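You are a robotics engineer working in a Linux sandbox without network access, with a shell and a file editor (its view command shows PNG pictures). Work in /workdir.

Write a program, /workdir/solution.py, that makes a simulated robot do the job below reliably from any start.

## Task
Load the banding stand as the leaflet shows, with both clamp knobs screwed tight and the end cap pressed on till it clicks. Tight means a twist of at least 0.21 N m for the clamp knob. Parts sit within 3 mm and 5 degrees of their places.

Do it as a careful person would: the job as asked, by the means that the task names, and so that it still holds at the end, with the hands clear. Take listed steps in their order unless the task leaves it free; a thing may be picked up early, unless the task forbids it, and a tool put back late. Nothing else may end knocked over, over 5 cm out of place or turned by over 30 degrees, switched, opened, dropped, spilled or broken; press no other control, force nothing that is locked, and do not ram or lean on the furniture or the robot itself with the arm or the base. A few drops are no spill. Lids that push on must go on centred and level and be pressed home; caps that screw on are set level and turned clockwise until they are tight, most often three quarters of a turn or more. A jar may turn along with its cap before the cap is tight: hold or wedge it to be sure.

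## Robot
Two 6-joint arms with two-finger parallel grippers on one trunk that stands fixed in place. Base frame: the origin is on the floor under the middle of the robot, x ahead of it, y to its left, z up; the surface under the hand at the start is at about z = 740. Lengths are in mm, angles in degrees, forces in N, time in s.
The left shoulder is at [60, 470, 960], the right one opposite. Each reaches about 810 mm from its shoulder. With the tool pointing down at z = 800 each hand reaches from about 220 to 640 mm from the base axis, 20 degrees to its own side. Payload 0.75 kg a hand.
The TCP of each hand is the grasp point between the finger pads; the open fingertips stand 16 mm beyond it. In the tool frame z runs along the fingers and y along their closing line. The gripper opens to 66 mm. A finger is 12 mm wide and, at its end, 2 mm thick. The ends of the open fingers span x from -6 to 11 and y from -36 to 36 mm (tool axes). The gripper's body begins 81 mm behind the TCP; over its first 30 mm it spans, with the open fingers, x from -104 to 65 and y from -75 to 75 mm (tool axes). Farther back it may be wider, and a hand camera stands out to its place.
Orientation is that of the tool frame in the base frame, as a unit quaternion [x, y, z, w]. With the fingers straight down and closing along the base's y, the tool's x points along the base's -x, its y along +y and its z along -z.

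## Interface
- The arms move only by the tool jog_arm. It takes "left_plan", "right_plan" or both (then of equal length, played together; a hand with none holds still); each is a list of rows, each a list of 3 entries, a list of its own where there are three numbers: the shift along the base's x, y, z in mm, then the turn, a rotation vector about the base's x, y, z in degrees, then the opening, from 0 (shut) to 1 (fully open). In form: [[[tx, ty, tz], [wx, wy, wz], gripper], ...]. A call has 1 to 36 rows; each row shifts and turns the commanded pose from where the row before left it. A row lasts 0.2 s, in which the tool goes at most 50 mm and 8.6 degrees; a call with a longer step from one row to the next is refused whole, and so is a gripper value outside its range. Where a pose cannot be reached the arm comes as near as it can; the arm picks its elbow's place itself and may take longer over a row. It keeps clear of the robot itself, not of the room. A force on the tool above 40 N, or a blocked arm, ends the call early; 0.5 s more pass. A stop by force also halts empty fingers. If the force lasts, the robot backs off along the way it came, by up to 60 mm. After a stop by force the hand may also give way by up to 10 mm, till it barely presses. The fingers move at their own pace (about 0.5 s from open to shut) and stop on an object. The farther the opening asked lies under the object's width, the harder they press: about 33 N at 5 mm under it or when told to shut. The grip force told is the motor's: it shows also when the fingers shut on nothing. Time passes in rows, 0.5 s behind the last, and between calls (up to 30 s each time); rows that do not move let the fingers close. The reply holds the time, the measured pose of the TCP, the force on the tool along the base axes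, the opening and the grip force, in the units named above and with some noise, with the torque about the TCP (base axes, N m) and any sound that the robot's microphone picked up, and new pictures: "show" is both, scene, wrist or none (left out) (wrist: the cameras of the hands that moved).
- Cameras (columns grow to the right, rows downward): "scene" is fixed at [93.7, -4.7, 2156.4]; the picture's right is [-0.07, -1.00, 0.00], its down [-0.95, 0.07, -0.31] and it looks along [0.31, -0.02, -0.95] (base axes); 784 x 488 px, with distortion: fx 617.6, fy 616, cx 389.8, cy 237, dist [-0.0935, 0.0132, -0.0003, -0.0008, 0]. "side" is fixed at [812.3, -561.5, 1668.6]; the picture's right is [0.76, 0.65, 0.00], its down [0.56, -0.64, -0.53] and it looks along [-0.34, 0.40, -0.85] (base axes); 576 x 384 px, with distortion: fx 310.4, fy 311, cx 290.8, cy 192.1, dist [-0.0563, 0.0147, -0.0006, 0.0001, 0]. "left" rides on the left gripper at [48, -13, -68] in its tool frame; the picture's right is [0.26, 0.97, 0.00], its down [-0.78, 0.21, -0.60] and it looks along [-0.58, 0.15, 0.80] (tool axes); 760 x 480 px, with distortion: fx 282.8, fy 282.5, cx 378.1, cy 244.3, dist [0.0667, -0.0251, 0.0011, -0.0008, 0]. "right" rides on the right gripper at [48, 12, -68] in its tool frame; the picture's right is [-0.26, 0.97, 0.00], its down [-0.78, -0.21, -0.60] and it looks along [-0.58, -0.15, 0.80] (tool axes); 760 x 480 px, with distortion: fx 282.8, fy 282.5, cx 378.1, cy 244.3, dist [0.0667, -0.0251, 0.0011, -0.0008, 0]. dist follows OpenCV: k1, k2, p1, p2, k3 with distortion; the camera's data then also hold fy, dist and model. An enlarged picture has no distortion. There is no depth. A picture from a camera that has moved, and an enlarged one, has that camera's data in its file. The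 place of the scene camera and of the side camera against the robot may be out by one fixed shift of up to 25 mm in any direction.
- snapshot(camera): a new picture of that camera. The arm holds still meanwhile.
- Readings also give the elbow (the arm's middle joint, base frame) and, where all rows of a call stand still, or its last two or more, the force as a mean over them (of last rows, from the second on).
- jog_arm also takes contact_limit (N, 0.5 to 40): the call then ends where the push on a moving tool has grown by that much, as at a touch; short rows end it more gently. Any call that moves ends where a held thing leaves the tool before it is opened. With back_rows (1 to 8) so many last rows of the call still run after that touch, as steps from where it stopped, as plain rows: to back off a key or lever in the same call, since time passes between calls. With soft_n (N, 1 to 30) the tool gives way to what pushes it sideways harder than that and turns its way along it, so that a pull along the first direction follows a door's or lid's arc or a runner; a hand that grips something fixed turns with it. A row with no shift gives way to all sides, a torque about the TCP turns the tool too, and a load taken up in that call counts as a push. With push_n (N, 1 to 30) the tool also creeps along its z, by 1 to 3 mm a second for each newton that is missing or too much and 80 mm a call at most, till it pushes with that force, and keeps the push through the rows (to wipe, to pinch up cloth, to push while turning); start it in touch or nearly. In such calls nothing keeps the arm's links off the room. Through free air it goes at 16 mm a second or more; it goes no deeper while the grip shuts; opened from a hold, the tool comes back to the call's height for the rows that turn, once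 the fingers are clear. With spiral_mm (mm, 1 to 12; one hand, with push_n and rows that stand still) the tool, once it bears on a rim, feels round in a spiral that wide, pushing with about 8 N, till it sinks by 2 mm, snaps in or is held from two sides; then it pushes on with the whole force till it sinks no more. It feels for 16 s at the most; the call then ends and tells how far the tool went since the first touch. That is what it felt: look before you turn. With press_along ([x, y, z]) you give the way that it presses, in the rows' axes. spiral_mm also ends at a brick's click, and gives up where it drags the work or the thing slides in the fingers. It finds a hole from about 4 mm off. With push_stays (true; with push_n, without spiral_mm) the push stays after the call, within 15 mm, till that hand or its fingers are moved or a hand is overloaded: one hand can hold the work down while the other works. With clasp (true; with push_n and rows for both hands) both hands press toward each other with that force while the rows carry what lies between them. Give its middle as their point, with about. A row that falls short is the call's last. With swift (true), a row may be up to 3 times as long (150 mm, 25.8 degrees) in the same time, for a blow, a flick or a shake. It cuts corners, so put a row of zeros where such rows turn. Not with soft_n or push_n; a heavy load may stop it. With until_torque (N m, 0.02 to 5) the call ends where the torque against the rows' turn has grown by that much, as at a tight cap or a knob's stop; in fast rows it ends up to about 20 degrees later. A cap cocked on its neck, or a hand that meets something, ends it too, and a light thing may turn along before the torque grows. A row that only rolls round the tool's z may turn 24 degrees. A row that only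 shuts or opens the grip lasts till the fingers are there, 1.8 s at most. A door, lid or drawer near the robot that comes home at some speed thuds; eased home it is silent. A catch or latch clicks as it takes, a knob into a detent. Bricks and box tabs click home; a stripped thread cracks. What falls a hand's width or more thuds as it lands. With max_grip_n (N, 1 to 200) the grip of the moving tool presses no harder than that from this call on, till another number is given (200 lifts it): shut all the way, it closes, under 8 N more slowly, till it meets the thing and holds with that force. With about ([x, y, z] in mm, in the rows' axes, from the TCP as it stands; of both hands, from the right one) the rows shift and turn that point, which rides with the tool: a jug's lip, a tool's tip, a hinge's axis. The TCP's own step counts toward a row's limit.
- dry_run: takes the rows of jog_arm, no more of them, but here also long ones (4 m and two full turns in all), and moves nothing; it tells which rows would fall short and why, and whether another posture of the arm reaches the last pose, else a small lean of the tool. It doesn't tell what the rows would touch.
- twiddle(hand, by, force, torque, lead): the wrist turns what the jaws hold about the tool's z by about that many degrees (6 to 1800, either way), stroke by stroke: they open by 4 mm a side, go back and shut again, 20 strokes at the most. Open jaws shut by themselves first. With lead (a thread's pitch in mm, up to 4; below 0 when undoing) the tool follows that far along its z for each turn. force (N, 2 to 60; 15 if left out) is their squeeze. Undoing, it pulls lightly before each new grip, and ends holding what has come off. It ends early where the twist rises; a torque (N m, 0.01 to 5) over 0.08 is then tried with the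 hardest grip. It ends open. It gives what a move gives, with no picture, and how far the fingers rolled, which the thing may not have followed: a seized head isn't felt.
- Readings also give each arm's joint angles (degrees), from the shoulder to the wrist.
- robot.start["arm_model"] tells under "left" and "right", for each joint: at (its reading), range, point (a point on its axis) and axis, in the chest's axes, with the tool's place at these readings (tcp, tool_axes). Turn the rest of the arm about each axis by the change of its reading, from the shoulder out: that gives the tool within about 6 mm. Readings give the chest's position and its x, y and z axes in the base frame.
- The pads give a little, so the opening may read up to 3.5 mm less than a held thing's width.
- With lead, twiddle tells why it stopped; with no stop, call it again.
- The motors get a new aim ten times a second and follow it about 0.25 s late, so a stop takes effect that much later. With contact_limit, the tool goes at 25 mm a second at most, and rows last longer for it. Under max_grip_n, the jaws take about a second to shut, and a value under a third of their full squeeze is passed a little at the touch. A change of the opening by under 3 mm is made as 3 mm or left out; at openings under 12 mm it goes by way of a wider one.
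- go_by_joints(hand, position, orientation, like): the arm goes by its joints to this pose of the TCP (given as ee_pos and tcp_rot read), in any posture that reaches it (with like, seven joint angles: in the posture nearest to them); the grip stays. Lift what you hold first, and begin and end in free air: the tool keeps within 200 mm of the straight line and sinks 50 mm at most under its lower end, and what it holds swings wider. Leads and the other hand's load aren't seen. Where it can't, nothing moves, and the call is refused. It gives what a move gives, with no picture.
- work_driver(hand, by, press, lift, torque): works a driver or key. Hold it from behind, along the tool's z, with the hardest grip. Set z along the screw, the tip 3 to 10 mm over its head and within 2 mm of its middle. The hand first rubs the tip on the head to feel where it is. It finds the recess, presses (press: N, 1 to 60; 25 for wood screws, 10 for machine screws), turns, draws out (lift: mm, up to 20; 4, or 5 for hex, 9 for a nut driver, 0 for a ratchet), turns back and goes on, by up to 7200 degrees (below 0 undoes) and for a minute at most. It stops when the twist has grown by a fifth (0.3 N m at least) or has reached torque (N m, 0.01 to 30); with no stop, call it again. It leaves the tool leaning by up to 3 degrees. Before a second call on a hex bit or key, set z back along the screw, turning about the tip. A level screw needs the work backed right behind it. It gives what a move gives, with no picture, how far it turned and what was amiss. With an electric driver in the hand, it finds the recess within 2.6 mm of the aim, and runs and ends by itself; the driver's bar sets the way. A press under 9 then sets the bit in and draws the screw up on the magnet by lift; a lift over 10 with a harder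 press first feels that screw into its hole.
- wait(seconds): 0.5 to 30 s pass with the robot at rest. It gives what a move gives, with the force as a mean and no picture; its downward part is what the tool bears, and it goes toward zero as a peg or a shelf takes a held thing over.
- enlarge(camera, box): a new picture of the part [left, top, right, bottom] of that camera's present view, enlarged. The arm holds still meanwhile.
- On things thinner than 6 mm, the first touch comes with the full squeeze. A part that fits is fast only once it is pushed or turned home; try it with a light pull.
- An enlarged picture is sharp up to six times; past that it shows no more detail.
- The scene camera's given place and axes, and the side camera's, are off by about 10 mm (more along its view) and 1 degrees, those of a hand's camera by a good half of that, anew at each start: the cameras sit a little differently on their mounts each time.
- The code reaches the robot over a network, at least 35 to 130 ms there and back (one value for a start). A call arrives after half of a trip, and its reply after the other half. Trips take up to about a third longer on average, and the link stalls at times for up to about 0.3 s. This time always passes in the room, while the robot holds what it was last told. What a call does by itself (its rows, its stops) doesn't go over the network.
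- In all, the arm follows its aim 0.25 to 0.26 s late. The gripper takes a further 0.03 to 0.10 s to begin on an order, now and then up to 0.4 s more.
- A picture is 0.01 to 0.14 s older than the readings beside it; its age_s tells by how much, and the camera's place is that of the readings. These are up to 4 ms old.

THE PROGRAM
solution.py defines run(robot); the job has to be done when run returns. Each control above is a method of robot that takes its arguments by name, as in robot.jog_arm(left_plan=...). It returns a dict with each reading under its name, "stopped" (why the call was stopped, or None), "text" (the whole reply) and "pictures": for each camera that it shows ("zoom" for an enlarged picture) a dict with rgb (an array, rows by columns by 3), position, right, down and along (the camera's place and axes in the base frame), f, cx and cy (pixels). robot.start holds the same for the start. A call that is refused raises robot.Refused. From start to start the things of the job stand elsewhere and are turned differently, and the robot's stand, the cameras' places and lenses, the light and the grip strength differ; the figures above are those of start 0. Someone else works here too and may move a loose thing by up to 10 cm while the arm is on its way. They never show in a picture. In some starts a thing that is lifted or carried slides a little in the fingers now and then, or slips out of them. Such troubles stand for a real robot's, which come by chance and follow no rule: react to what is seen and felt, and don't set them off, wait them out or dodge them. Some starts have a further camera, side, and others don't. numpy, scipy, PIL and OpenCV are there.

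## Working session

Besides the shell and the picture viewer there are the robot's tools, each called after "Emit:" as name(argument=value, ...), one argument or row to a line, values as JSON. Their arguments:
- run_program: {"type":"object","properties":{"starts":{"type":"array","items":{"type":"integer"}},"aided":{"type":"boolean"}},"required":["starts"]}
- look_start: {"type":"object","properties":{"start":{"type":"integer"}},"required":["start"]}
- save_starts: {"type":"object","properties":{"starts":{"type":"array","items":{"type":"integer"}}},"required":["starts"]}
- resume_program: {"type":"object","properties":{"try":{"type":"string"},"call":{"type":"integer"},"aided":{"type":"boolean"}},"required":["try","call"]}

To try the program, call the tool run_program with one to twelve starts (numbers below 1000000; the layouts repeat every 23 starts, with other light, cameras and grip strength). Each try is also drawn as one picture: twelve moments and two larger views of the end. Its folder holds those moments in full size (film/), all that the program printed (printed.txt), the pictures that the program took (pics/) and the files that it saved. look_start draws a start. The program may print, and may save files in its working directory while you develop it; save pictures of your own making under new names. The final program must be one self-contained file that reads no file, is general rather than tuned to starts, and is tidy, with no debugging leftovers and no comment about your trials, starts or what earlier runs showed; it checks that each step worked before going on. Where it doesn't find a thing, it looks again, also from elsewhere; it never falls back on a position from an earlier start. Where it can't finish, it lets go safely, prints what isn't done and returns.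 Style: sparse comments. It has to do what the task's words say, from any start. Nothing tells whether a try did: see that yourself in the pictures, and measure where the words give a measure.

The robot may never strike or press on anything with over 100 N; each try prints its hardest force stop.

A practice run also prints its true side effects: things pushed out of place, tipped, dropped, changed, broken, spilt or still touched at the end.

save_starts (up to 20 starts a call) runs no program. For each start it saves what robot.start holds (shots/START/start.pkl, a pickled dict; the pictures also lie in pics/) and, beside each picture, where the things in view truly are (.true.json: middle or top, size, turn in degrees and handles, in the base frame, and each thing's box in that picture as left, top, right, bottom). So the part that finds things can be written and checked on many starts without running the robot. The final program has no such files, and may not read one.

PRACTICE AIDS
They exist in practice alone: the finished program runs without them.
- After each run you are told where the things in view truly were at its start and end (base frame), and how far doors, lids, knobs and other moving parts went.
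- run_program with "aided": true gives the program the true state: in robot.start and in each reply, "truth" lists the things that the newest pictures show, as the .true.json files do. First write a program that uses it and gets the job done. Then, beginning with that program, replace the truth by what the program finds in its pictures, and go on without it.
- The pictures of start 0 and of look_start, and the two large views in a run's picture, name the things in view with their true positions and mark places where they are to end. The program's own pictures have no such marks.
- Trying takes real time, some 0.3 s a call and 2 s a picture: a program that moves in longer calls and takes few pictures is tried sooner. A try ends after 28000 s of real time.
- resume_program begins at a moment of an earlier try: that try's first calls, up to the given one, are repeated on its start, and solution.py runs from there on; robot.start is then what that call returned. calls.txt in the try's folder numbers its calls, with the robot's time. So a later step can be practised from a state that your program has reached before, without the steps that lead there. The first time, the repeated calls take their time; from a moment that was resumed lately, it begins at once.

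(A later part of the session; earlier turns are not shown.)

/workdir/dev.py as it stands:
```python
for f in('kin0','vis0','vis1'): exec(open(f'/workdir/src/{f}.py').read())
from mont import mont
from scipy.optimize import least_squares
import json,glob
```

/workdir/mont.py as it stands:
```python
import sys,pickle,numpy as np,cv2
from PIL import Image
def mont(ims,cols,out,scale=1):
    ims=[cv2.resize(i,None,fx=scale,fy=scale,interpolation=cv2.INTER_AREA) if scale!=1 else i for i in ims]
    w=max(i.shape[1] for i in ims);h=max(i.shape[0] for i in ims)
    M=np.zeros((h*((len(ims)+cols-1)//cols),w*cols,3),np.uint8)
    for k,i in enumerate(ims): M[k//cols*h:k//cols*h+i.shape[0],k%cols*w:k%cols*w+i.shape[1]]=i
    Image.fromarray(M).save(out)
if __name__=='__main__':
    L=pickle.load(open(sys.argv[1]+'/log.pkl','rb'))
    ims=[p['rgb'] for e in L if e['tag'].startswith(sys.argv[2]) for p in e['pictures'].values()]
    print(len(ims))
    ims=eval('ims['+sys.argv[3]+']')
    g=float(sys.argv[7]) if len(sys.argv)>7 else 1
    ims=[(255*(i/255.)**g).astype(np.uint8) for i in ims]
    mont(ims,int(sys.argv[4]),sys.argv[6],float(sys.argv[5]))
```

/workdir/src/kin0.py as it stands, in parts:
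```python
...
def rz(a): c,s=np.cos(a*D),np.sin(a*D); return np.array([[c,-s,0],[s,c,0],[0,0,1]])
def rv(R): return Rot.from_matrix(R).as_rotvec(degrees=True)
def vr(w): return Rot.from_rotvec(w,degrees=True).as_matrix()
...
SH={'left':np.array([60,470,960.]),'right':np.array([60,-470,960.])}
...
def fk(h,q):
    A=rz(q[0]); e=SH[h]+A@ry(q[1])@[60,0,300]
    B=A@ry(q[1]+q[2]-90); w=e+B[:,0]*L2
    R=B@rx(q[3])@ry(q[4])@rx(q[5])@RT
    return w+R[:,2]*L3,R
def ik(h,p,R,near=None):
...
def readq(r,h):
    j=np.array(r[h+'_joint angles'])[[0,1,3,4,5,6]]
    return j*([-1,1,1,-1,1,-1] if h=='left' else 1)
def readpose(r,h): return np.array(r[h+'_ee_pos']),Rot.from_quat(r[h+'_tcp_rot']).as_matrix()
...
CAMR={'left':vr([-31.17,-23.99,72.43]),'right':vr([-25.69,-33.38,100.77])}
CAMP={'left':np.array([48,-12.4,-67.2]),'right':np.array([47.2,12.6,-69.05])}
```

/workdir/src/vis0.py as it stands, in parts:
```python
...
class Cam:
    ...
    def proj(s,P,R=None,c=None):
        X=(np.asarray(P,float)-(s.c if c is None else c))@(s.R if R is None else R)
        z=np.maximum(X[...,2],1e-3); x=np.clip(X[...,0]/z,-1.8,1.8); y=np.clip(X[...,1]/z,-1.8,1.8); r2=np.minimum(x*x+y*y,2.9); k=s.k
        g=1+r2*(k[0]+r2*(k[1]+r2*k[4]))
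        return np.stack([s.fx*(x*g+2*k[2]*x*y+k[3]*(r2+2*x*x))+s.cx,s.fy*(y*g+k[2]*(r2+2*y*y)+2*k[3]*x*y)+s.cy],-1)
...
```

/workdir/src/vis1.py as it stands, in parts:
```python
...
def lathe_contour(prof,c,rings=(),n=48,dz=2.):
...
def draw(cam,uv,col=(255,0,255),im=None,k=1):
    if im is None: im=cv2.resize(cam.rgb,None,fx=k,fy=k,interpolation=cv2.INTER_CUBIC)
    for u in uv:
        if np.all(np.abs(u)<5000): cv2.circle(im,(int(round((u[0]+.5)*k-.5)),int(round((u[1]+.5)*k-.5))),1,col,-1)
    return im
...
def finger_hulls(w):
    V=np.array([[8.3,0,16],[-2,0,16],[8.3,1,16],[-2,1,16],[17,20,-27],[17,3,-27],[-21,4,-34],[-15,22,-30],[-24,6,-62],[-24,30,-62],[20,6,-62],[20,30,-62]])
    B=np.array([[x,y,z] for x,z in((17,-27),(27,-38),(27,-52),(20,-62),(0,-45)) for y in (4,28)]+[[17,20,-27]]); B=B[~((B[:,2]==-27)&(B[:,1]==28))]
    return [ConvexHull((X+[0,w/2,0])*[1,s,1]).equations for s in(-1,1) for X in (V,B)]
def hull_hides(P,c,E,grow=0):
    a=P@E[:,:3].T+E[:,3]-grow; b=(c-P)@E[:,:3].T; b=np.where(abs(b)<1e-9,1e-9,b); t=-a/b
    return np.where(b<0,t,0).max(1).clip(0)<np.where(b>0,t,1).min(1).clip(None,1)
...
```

Emit:
run_program(
  starts=[7],
  aided=true,
)

```text
start 7: the program ran to its end; ended at 257 s after 311 calls; force stops 1, the hardest at 47 N; side effects: none; picture: runs/006_start7/film.png
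truly, at the start (base frame, mm): stand base middle [532.0, -124.0, 813.0], turned -83.0 degrees; brake disc middle [466.0, 129.0, 752.0], turned -74.0 degrees; yellow hub middle [491.0, -587.0, 759.0], turned 62.0 degrees; bundling film reel middle [502.0, 327.0, 798.0], turned -74.0 degrees; blue hub middle [441.0, 215.0, 760.0], turned -74.0 degrees; guide roller middle [552.0, 154.0, 798.0], turned -74.0 degrees; spacer sleeve middle [461.0, -347.0, 763.0], turned -114.0 degrees; green hub middle [404.0, 320.0, 764.0], turned -139.0 degrees; paper band roll middle [633.0, -544.0, 763.0], turned -80.0 degrees; keeper disc middle [476.0, -417.0, 752.0], turned -161.0 degrees; clamp knob middle [527.0, 241.0, 755.0], turned 106.0 degrees; clamp knob middle [536.0, -336.0, 755.0], turned -130.0 degrees; end cap middle [628.0, -329.0, 755.0], turned 48.0 degrees; hub board middle [559.0, -443.0, 753.0], turned -83.0 degrees; hub board middle [484.0, 228.0, 753.0], turned -74.0 degrees
truly, at the end (base frame, mm): stand base middle [532.0, -124.0, 813.0], turned -83.0 degrees; brake disc middle [466.0, 129.0, 752.0], turned -74.0 degrees; yellow hub middle [491.0, -587.0, 759.0], turned 62.0 degrees; bundling film reel middle [502.0, 327.0, 798.0], turned -74.0 degrees; blue hub middle [441.0, 215.0, 760.0], turned -74.0 degrees; guide roller middle [552.0, 154.0, 798.0], turned -74.0 degrees; spacer sleeve middle [461.0, -347.0, 763.0], turned -114.0 degrees; green hub middle [404.0, 320.0, 764.0], turned -139.0 degrees; paper band roll middle [633.0, -544.0, 763.0], turned -80.0 degrees; keeper disc middle [476.0, -417.0, 752.0], turned -161.0 degrees; clamp knob middle [527.0, 241.0, 755.0], turned 106.0 degrees; clamp knob middle [536.0, -336.0, 755.0], turned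 -130.0 degrees; end cap middle [628.0, -329.0, 755.0], turned 48.0 degrees; hub board middle [484.0, 228.0, 753.0], turned -74.0 degrees; hub board middle [559.0, -443.0, 753.0], turned -83.0 degrees
STOP stopped in row 1 (right hand): the force on the tool passed its limit at 47 N (the readings are from after the stop); the commanded pose is now the measured one
STOP stopped in row 2 (right hand): the force on the tool changed by as much as was asked; the commanded pose now lies on the row's line, as far along as the tool got
```

```bash
cd /workdir; cat runs/006_start7/out.txt | cut -c1-170; python3 mont.py runs/006_start7 post: 0:6 3 .66 v/a.png 0.7
cat > /tmp/a.py <<'E'
from dev import *
L=pickle.load(open('runs/006_start7/log.pkl','rb')); h='right'
def est(e):
    q0=readq(e,h); p,R=readpose(e,h)
    return least_squares(lambda q:np.r_[(fk(h,q)[0]-p-[.35,.2,-.13])/.06,rv(fk(h,q)[1]@R.T)/.05,(q-q0)/.035],q0).x
for j in range(6):
    Q=np.array([est(e) for e in L if e['tag']==f'step{j}'])
    print(j,' '.join('%d'%round(100*x) for x in Q[:,j]-Q[0,j]),'| others',np.ptp(Q,axis=0))
E
python3 /tmp/a.py
```

```text
every row is in reach
above None [ 330.9 -119.4  794.8] [0.9 0.6 4.8] [-0.15 -0.45 -0.15  0.4   0.29 -0.2 ] [1.2, 0.7, 1.5] [-0.06, 0.1, -0.04]
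780 None [ 330.4 -119.9  785.1] [0.4 0.1 5.1] [-0.15 -0.66  0.1   0.4   0.26 -0.2 ] [0.0, -0.1, 1.2] [-0.07, 0.09, -0.02]
772 None [ 330.4 -119.6  776.6] [0.4 0.4 4.6] [-0.15 -0.56  0.12  0.4   0.14 -0.2 ] [0.3, -0.7, 1.6] [-0.04, 0.08, -0.02]
764 None [ 330.2 -120.1  768.8] [ 0.2 -0.1  4.8] [-0.15 -0.78  0.28  0.3   0.1  -0.2 ] [0.5, 0.7, 1.8] [-0.08, 0.09, -0.07]
756 None [ 329.9 -120.8  760.3] [-0.1 -0.8  4.3] [-0.15 -0.81  0.48  0.3  -0.07 -0.2 ] [0.0, 0.3, 2.0] [-0.12, 0.1, -0.04]
748 None [ 329.6 -120.8  756.3] [-0.4 -0.8  8.3] [-0.15 -1.27  0.52  0.3   0.45 -0.2 ] [-2.7, -5.5, 12.8] [-0.24, 0.22, -0.03]
740 None [ 329.8 -120.8  756.2] [-0.2 -0.8 16.2] [-0.15 -2.35  0.6   0.3   1.34 -0.2 ] [-7.5, -11.2, 29.7] [-0.53, 0.37, -0.03]
732 stopped in row 1 (right hand): the force on the tool passed its limit at 47 N (the readings are from after the stop); the commanded pose is now the measured one [ 331
724 None [ 331.1 -121.6  756.3] [ 1.1 -1.6 32.3] [-0.35 -4.55  0.89  0.4   3.26 -0.6 ] [-4.3, -7.4, 13.6] [-0.22, 0.2, 0.01]
716 None [ 331.3 -121.6  756.2] [ 1.3 -1.6 40.2] [-0.35 -5.68  1.09  0.4   4.19 -0.6 ] [-9.4, -14.7, 30.1] [-0.53, 0.39, 0.06]
724 None [ 331.2 -121.6  756.3] [ 1.2 -1.6 32.3] [-0.35 -4.55  0.89  0.4   3.26 -0.6 ] [-7.5, -9.0, 21.5] [-0.18, 0.11, 0.05]
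732 None [ 331.  -121.6  756.4] [ 1.  -1.6 24.4] [-0.35 -3.44  0.73  0.5   2.41 -0.6 ] [-1.0, -2.1, 4.2] [0.03, -0.03, 0.03]
740 None [ 328.9 -124.   756.1] [-1.1 -4.  16.1] [-0.35 -2.35  0.6   0.5   2.34 -0.6 ] [0.2, 0.2, -2.1] [0.06, -0.1, 0.02]
748 None [ 328.4 -124.9  762.7] [-1.6 -4.9 14.7] [-0.35 -2.07  0.52  0.5   2.45 -0.6 ] [2.5, 0.3, -2.6] [0.06, -0.1, 0.01]
756 None [ 328.1 -124.9  769.8] [-1.9 -4.9 13.8] [-0.35 -1.91  0.48  0.5   2.33 -0.6 ] [0.7, -0.1, -3.4] [0.08, -0.07, 0.05]
764 None [ 327.8 -125.4  777.5] [-2.2 -5.4 13.5] [-0.35 -1.98  0.48  0.5   2.5  -0.6 ] [-0.5, 1.1, -2.5] [0.11, -0.12, 0.01]
772 None [ 327.4 -125.7  785.8] [-2.6 -5.7 13.8] [-0.35 -1.96  0.42  0.5   2.54 -0.5 ] [0.3, -0.2, -3.0] [0.05, -0.09, 0.0]
780 None [ 328.5 -124.3  794.2] [-1.5 -4.3 14.2] [-0.35 -1.76 -0.1   0.5   2.86 -0.5 ] [0.5, -0.1, -2.4] [0.08, -0.06, 0.05]
788 None [ 328.4 -124.   802.1] [-1.6 -4.  14.1] [-0.35 -1.69 -0.18  0.5   2.87 -0.5 ] [-0.9, 0.2, -3.0] [0.1, -0.07, 0.01]
796 None [ 328.2 -124.2  809.9] [-1.8 -4.2 13.9] [-0.35 -1.63 -0.22  0.5   2.96 -0.5 ] [0.2, -0.5, -2.5] [0.12, -0.06, 0.01]
touch stopped in row 2 (right hand): the force on the tool changed by as much as was asked; the commanded pose now lies on the row's line, as far along as the tool got [ 
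t: 250.5
left_ee_pos: [299.6, 347.4, 1004.3]
left_tcp_rot: [0.228, 0.974, -0.008, -0.008]
left_contact_force: [0.3, -0.2, 0.4]
left_wrist_torque: [0.03, 0.1, -0.01]
left_width: 65.9
left_finger_force: 0.0
left_joint angles: [26.3, -15.4, 0.0, 117.1, 1.1, 79.0, -0.4]
left_elbow: [39.9, 480.0, 1265.0]
still None [ 332.4 -119.4  756.4] [ 2.4  0.6 36.4] [-0.35 -5.01  0.58  0.4   3.53 -0.3 ] [1.3, 1.3, -0.7] [0.07, -0.11, 0.04]
still None [ 332.4 -119.4  756.4] [ 2.4  0.6 36.4] [-0.35 -5.01  0.58  0.4   3.53 -0.3 ] [0.6, 1.1, -0.9] [0.13, -0.09, 0.0]
up None [ 329.1 -123.2  805.2] [-0.9 -3.2 25.2] [-0.35 -2.96 -0.5   0.4   4.16 -0.4 ] [-0.4, -0.2, -2.5] [0.09, -0.05, 0.02]
joints None [ 325.8 -126.4  832.2] [ -4.2  -6.4 -17.8] [-0.15  1.98  0.7   0.2  -0.28 -0.1 ] [0.8, 0.0, -2.3] [0.1, -0.06, -0.05]
t: 254.3
left_ee_pos: [299.6, 347.4, 1004.3]
left_tcp_rot: [0.228, 0.974, -0.008, -0.008]
left_contact_force: [1.6, 0.2, 0.7]
left_wrist_torque: [0.02, 0.11, -0.03]
left_width: 65.9
left_finger_force:
still None [ 325.6 -126.6  832.4] [ -4.4  -6.6 -17.6] [-0.15  1.98  0.7   0.2  -0.18 -0.1 ] [-0.4, 0.2, -1.8] [0.11, -0.05, -0.03]
up None [ 327.1 -124.   881.6] [ -2.9  -4.  -18.4] [-0.15  2.17  0.42  0.2  -0.18 -0.2 ] [-0.1, 0.2, -1.7] [0.1, -0.05, -0.04]
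down None [ 329.3 -121.9  847.3] [-0.7 -1.9 -2.7] [-0.15  0.38 -0.1   0.2   0.32 -0.2 ] [0.0, 0.5, 1.6] [-0.02, 0.12, 0.01]
6
0 0 16 20 30 41 57 62 61 75 78 94 100 108 117 116 116 115 102 102 100 86 81 73 64 49 48 41 41 26 15 6 6 -3 -3 -19 -19 -19 -19 -17 -17 -16 -15 -6 1 | others [1.36 0.18 0.13 0.29 0.33 0.66]
1 0 20 32 32 34 74 78 81 116 120 139 172 188 193 193 193 192 192 192 192 193 193 193 193 193 183 178 162 136 109 108 105 78 70 44 41 40 37 38 38 37 38 40 40 | others [0.19 1.93 0.21 0.72 0.63 0.81]
2 0 0 5 12 21 21 48 64 65 80 94 112 121 138 138 135 127 88 91 91 91 70 70 70 47 34 20 8 8 8 -16 -41 -39 -40 -40 -48 -50 -51 -52 -53 -53 -53 -53 -53 | others [0.04 0.08 1.91 0.33 0.71 0.6 ]
3 0 0 -2 72 78 79 79 79 79 79 120 120 120 120 120 120 120 120 81 81 81 81 81 37 37 37 30 30 30 -10 -12 -12 -12 -49 -49 -49 -49 -49 -60 -60 -60 -43 -43 -43 | others [0.03 0.03 0.41 1.81 0.26 0.5 ]
4 0 1 1 1 1 10 10 10 10 9 9 50 51 51 51 51 63 61 63 63 63 63 27 19 19 19 19 18 -42 -42 -42 -42 -42 -82 -100 -100 -100 -100 -103 -81 -81 -81 -81 -50 | others [0.05 0.02 0.2  0.28 1.66 0.21]
5 0 0 57 57 57 57 57 111 111 111 111 111 160 160 160 160 160 100 121 117 117 117 78 78 78 78 11 11 11 17 17 -41 -41 -41 -50 -51 -51 -51 -51 -51 -51 -2 -2 -2 | others [0.04 0.04 0.14 0.21 0.49 2.11]
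```

View /workdir/v/a.png

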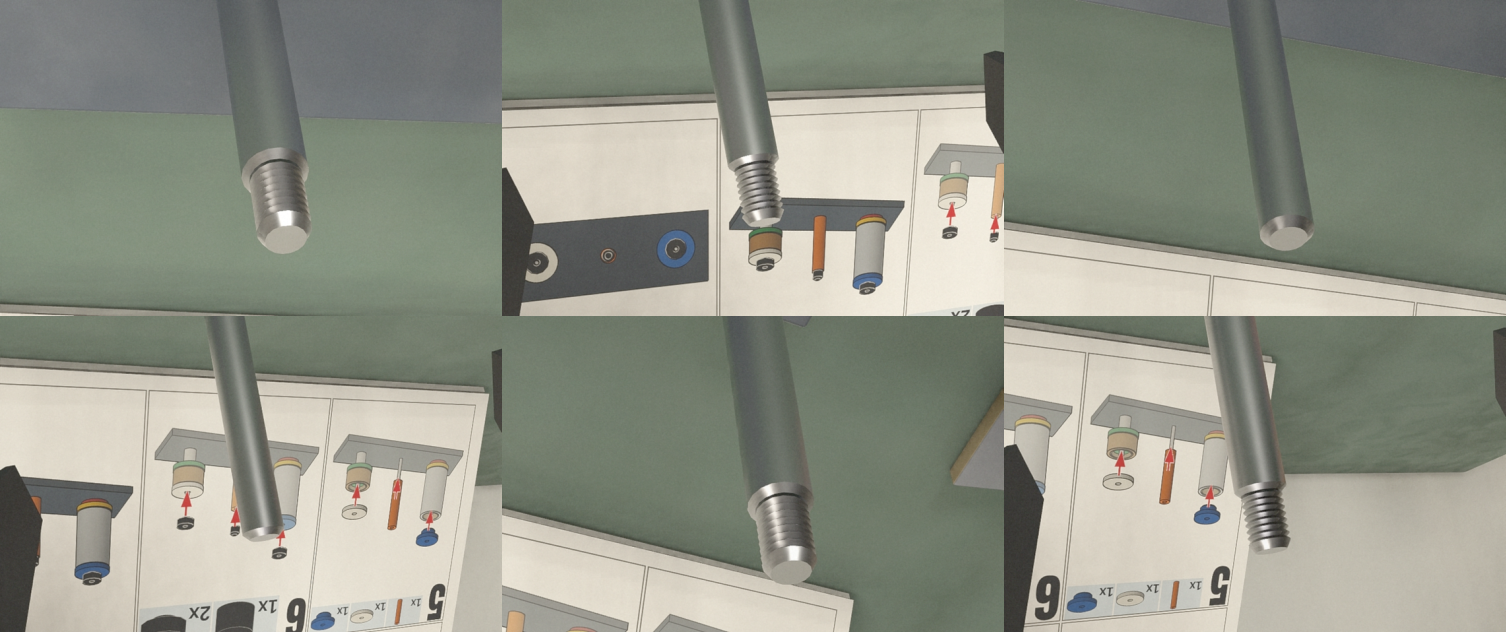

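```bash
cd /workdir; cat > /tmp/a.py <<'E'
from dev import *
O=pickle.load(open('cal.pkl','rb'))
# stand dims
V=[]
for s in (1,2,7):
    L=pickle.load(open(f'runs/004_start{s}/log.pkl','rb')); t=L[0]['truth'][0]
    for h in SH:
        for e,r in zip([e for e in L if e['tag']=='cal:'+h],O[s,h]):
            p=np.array(t['centre']); p[2]=740; R=rz(t['yaw']); c=(r['p']+r['R']@r['cp']-p)@R; Rc=R.T@r['R']@r['cR']; cam=Cam(e['pictures'][h])
            u=cam.proj([[-100,0,145],[0,0,125],[100,0,100],[0,0,0]],Rc,c)
            if np.linalg.norm(c)<330 and r['fr']>.8 and (u>5).all() and (u<[755,475]).all(): V.append((cam,c,Rc,r))
print(len(V)); V=V[:24]
g0=np.array([300,110,12,-100,0,100,5,4,145.5,122,97.5,12])
def model(g,c):
    l=[seg([sx*g[0]/2,-g[1]/2,g[2]],[sx*g[0]/2,g[1]/2,g[2]],15) for sx in(-1,1)]+[seg([-g[0]/2,sy*g[1]/2,g[2]],[g[0]/2,sy*g[1]/2,g[2]],40) for sy in(-1,1)]
    for x,r,H,th in ((g[3],g[6],g[8],1),(g[4],g[7],g[9],0),(g[5],g[6],g[10],1)):
        o=np.array([x,0,0]); d=c-o; az=np.arctan2(d[1],d[0])
        for s in(-1,1):
            a=az+s*np.arccos(r/np.hypot(*d[:2])); v=np.array([np.cos(a),np.sin(a),0])
            l.append(seg(o+r*v+[0,0,20],o+r*v+[0,0,H-3-th*12],16))
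        for a in az+np.pi+np.linspace(-.6,.6,4): l.append((np.array([o+[2.7*np.cos(a),2.7*np.sin(a),H]]),np.array([[-np.sin(a),np.cos(a),0]])))
        for a in az+np.linspace(-1,1,5): l.append((np.array([o+[r*np.cos(a),r*np.sin(a),g[2]]]),np.array([[-np.sin(a),np.cos(a),0]])))
    return cat(l)
FH=finger_hulls(66); views=[]
for i,(cam,c,Rc,r) in enumerate(V):
    def mk(i=i,cam=cam,c=c,Rc=Rc,r=r):
        P,T=model(g0,c); Pt=((P-c)@Rc)@r['cR'].T+r['cp']; ok=np.ones(len(P),bool)
        for H in FH: ok&=~hull_hides(Pt,r['cp'],H,1.5)
        cache={}
        def f(x):
            y=np.r_[x[:12],x[12+6*i:18+6*i]]; k=y.tobytes()
            if k not in cache:
                P,T=model(y,c); P,T=P[ok],T[ok]; R=Rc@vr(y[15:]); cc=c+y[12:15]; cache[k]=cam.proj(P,R,cc),cam.proj(P+.1*T,R,cc)
            return cache[k]
        return lambda x:f
    views.append((cam,mk()))
x0=np.r_[g0,np.zeros(6*len(V))]
x,C,fr,rms,n=fit(x0,views,(x0,np.r_[.01,5,5,5,5,5,2,2,5,5,5,5,[2,2,2,.4,.4,.4]*len(V)]),[4,3,2,2,1.5,1.5]); print(x[:12],np.sqrt(np.diag(C))[:12],fr,rms)
ims=[]
for i in (0,5,10,15):
    cam,s=views[i]; u=s(x)(x)[0]; im=draw(cam,u,k=3); m=np.clip(u.mean(0)*3,[450,300],[1830,1140]).astype(int); ims.append(im[m[1]-300:m[1]+300,m[0]-450:m[0]+450])
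mont(ims,2,'v/a.png')
E
time python3 /tmp/a.py
```

```text
15
[ 300.    109.63   12.4  -100.69   -0.27  100.15    4.87    3.85  145.76  122.16   97.21   12.  ] [0.01 0.13 0.57 0.18 0.16 0.13 0.03 0.05 0.58 0.58 0.58 5.  ] 0.9337672281776417 0.3894066074999942Traceback (most recent call last):
  File "/tmp/a.py", line 41, in <module>
    cam,s=views[i]; u=s(x)(x)[0]; im=draw(cam,u,k=3); m=np.clip(u.mean(0)*3,[450,300],[1830,1140]).astype(int); ims.append(im[m[1]-300:m[1]+300,m[0]-450:m[0]+450])
          ~~~~~^^^
IndexError: list index out of range

real	0m2.181s
user	0m2.524s
sys	0m0.443s
```

View /workdir/v/a.png

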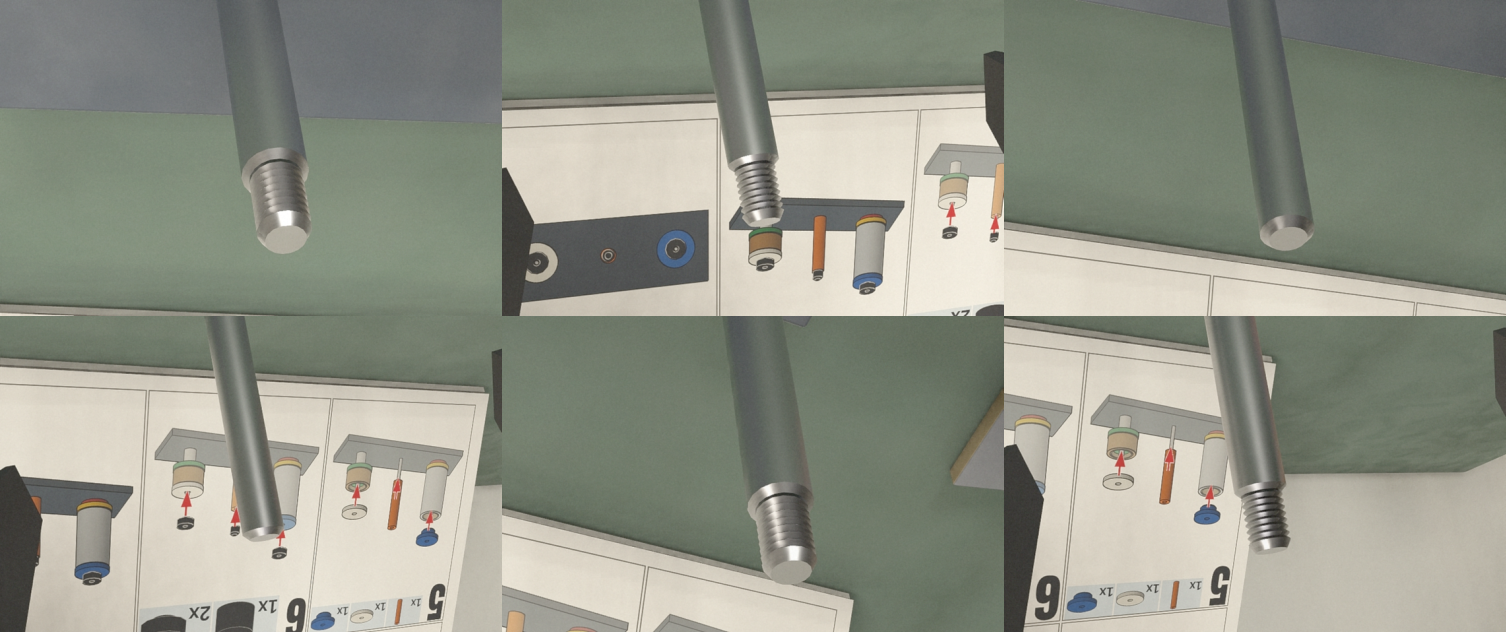

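```bash
cd /workdir; cat > /tmp/a.py <<'E'
from dev import *
import collections
S=collections.defaultdict(list)
for s in range(12):
    st=pickle.load(open(f'shots/{s}/start.pkl','rb'))
    for cam in ('scene','left','right'):
        im=cv2.GaussianBlur(st['pictures'][cam]['rgb'],(0,0),.8); hsv=cv2.cvtColor(im.astype(np.float32)/255,cv2.COLOR_RGB2HSV)
        for t in json.load(open(f'shots/{s}/pics/000_{cam}.true.json'))['things']:
            l,tp,r,b=t['box']; x=hsv[max(tp,0):b,max(l,0):r].reshape(-1,3); n=t['name']
            if len(x)<60: continue
            if n in('keeper disc','bundling film reel','spacer sleeve'): k=x[:,2]>=np.percentile(x[:,2],75)
            elif n in('clamp knob','end cap'): k=x[:,2]<=np.percentile(x[:,2],45)
            elif n in('hub board','stand base'):
                k=(x[:,2]>.2)&(x[:,2]<.65)&(x[:,1]<.2 if n=='hub board' else (x[:,0]>190)&(x[:,0]<290))
                g=(x[:,0]>80)&(x[:,0]<170)&(x[:,1]>.1)&(x[:,1]<.5)&(x[:,2]>.15)
                if g.sum()>50: S['table'].append(np.median(x[g],0))
            else: k=(x[:,1]*x[:,2])>=np.percentile(x[:,1]*x[:,2],65)
            if k.sum()>10:
                m=np.median(x[k],0); S[n].append(m)
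for n,v in S.items():
    v=np.array(v); v[v[:,0]>330,0]-=360; print(n,len(v),*[np.percentile(v[:,i],[3,15,50,85,97]).round(2 if i else 0) for i in range(3)])
# part profiles
L=pickle.load(open('runs/005_start7/log.pkl','rb'))
OFF={'left':np.array([1.97,.3,-.69,-4.46,1.85,3.8]),'right':np.array([.33,-.05,-.02,-.9,.2,-.38])}
EYE={'left':np.array([-1.12,-3.76,-2.89,-.06,.34,.18]),'right':np.array([7.88,-2.51,-4.53,-.38,-.2,.23])}
T=L[0]['truth']; E=[e for e in L if e['tag'].startswith('part:')]
M={'brake disc':(lambda g:([(22,0),(22,g[0])],[(g[1],g[0])]),[8,5.5]),
'yellow hub':(lambda g:([(29,0),(29,g[0]),(g[1],g[0]),(g[1],g[2]),(g[3],24)],[(g[4],24)]),[8,18.5,21,15.5,5.5]),
'green hub':(lambda g:([(29,0),(29,g[0]),(g[1],g[0]),(g[1],g[2]),(g[3],32)],[(g[4],32)]),[8,18.5,29,15.5,5.5]),
'blue hub':(lambda g:([(18,0),(18,g[0]),(29,g[0]),(29,24)],[(g[1],24)]),[16,5.5]),
'keeper disc':(lambda g:([(g[2],0),(g[2],g[0])],[(g[1],g[0])]),[8,5.5,28.85]),
'bundling film reel':(lambda g:([(g[0],0),(g[0],100-g[3]),(g[0]-g[3],100)],[(g[1],100),(g[2],100)]),[28,19,21.5,1]),
'paper band roll':(lambda g:([(28,0),(28,30-g[0]),(28-g[0],30)],[(g[1],30),(g[2],30)]),[1,19,21.5]),
'guide roller':(lambda g:([(g[0],0),(g[0],100)],[(g[1],100)]),[11,4.5]),
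'spacer sleeve':(lambda g:([(11,0),(11,g[0])],[(g[1],g[0])]),[30,5.5]),
'clamp knob':(lambda g:([(15.65,g[0]),(15.65,15)],[(g[1],15)]),[3,4]),
'end cap':(lambda g:([(9,0),(9,g[0])],[]),[12])}
ims=[]
for i in range(0,24,2):
    name=E[i]['tag'].split(':')[1]; h=E[i]['tag'].split(':')[2]; t=[t for t in T if t['name']==name and (t['centre'][1]>0)==(h=='left')][0]; mf,g0=M[name]; n=len(g0); views=[]; x0=list(g0)
    for k,e in enumerate(E[i:i+2]):
        cam=Cam(e['pictures']['zoom']); Rt=cam.R@CAMR[h].T; p,R=fk(h,ik(h,cam.c-Rt@CAMP[h],Rt,readq(e,h))+OFF[h]); c=p+R@(CAMP[h]+EYE[h][:3]); Rc=R@CAMR[h]@vr(EYE[h][3:])
        def mk(k=k,cam=cam,c=c,Rc=Rc):
            def ps(x): y=x[n+6*k:n+6*k+6]; Rb=vr(y[3:]); return Rb.T@(c-t['centre']-y[:3])+[0,0,t['size'][2]/2],Rb.T@Rc
            def s(x):
                cl,_=ps(x); pr,rg=mf(x[:n]); P,Tn=lathe_contour(pr,cl,rg,n=72); r=np.hypot(P[:,0],P[:,1]); A=np.array(list(pr)+rg,float); j=np.argmin((r[:,None]-A[:,0])**2+.02*(P[:,2:]-A[:,1])**2,1); onring=abs(Tn[:,2])<.5
                def f(x):
                    cl,Rl=ps(x); pr,rg=mf(x[:n]); d=(np.array(list(pr)+rg,float)-A)[j]; Q=P+np.c_[P[:,:2]/r[:,None]*d[:,:1],d[:,1]*onring]
                    return cam.proj(Q,Rl,cl),cam.proj(Q+.1*Tn,Rl,cl)
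                return f
            return s
        views.append((cam,mk())); x0+=[0,0,0,0,0,0]
    x0=np.array(x0,float); best=None
    for tl in ([(0,0)] if t['tilt']<1 else [(15*np.cos(a),15*np.sin(a)) for a in np.arange(8)*np.pi/4]):
        x=x0.copy(); x[n+3:n+5]=tl; x[n+9:n+11]=tl
        o=fit(x,views,(x.copy(),np.r_[[1]*n,[3,3,1,.5,.5,.01]*2] if t['tilt']<1 else np.r_[[1]*n,[3,3,1,5,5,.01]*2]),[10,8,6,4,3,2,2,1.5,1.5])
        if best is None or o[2]>best[2]: best=o
    x=best[0]; print(name,x[:n],x[n:n+3],x[n+6:n+9],round(best[2],2),round(best[3],2)); ims.append(draw(views[1][0],views[1][1](x)(x)[0]))
mont(ims,4,'v/a.png',.55)
E
time python3 /tmp/a.py
```

```text
Traceback (most recent call last):
  File "/tmp/a.py", line 9, in <module>
    l,tp,r,b=t['box']; x=hsv[max(tp,0):b,max(l,0):r].reshape(-1,3); n=t['name']
             ~^^^^^^^
KeyError: 'box'

real	0m0.398s
user	0m0.537s
sys	0m0.056s
```

```bash
cd /workdir; sed -i "s/            l,tp,r,b=t\['box'\];/            if 'box' not in t: continue\n            l,tp,r,b=t['box'];/" /tmp/a.py; time python3 /tmp/a.py
```

```text
table 91 [ 86.  92. 105. 135. 148.] [0.12 0.14 0.16 0.19 0.21] [0.3  0.35 0.41 0.49 0.57]
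stand base 35 [198. 206. 210. 231. 260.] [0.02 0.04 0.08 0.16 0.19] [0.27 0.35 0.38 0.47 0.53]
brake disc 27 [-2.  3.  4.  5.  5.] [0.58 0.68 0.7  0.72 0.73] [0.36 0.53 0.69 0.81 0.91]
yellow hub 23 [40. 42. 44. 46. 70.] [0.49 0.68 0.77 0.82 0.83] [0.58 0.66 0.79 0.92 0.98]
bundling film reel 22 [ 25.  28.  38.  60. 238.] [0.02 0.03 0.06 0.13 0.17] [0.45 0.58 0.68 0.9  1.  ]
blue hub 20 [214. 215. 217. 218. 219.] [0.51 0.58 0.63 0.66 0.69] [0.45 0.5  0.57 0.65 0.74]
guide roller 26 [22. 23. 25. 27. 29.] [0.64 0.71 0.8  0.85 0.85] [0.53 0.61 0.74 0.96 0.98]
spacer sleeve 25 [ -8.  20.  37. 174. 240.] [0.01 0.02 0.06 0.13 0.16] [0.42 0.5  0.64 0.82 0.88]
green hub 21 [128. 128. 131. 135. 138.] [0.5  0.56 0.61 0.63 0.65] [0.32 0.34 0.39 0.51 0.57]
paper band roll 25 [28. 30. 32. 33. 35.] [0.37 0.46 0.48 0.52 0.54] [0.34 0.47 0.54 0.63 0.69]
keeper disc 28 [ 18.  26.  35.  52. 123.] [0.02 0.06 0.1  0.13 0.18] [0.68 0.76 0.9  1.   1.  ]
clamp knob 47 [  7.  24.  40. 180. 245.] [0.02 0.04 0.07 0.12 0.17] [0.12 0.15 0.19 0.23 0.28]
hub board 58 [ 20.  33.  88. 137. 210.] [0.04 0.05 0.08 0.16 0.18] [0.33 0.39 0.45 0.55 0.6 ]
end cap 22 [ 19.  35.  60. 120. 209.] [0.03 0.06 0.08 0.14 0.17] [0.15 0.17 0.2  0.23 0.25]
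brake disc [7.96 5.47] [ 0.98 -2.03 -0.53] [ 1.53 -2.67  0.21] 0.98 0.27
yellow hub [ 8.03 18.3  20.97 15.29  5.51] [ 0.45 -0.07  0.8 ] [-0.09 -0.28  1.13] 0.97 0.22
bundling film reel [28.41 19.13 22.48  0.84] [ 0.53 -0.44 -1.4 ] [ 1.98 -1.16 -0.52] 0.95 0.29
blue hub [15.87  5.48] [ 0.18 -1.75  0.07] [ 0.38 -2.13  0.65] 0.96 0.28
guide roller [10.96  4.39] [0.03 0.35 0.44] [ 1.49 -1.03  0.09] 0.99 0.27
spacer sleeve [30.22  5.45] [ 0.46 -0.31  0.68] [ 0.73 -0.48  0.77] 0.98 0.17
green hub [ 7.93 18.32 28.9  15.31  5.48] [-0.24 -1.39  0.69] [-0.23 -1.53  1.41] 0.97 0.29
paper band roll [ 0.82 18.95 21.5 ] [ 0.3  -0.19  0.81] [ 0.22 -0.16  1.07] 0.93 0.34
keeper disc [ 8.13  5.51 29.08] [ 0.9  -0.14 -0.11] [ 1.41 -0.35  0.36] 0.99 0.25
clamp knob [1.56 4.26] [ 0.6  -0.92 -0.09] [ 2.08 -1.48  0.21] 0.8 0.4
clamp knob [2.35 4.29] [1.3  0.16 0.26] [1.81 0.62 0.9 ] 0.81 0.41
end cap [12.03] [ 1.1  -0.08  0.77] [ 1.85 -0.12  0.86] 0.98 0.23
real	0m3.356s
user	0m3.195s
sys	0m0.290s
```

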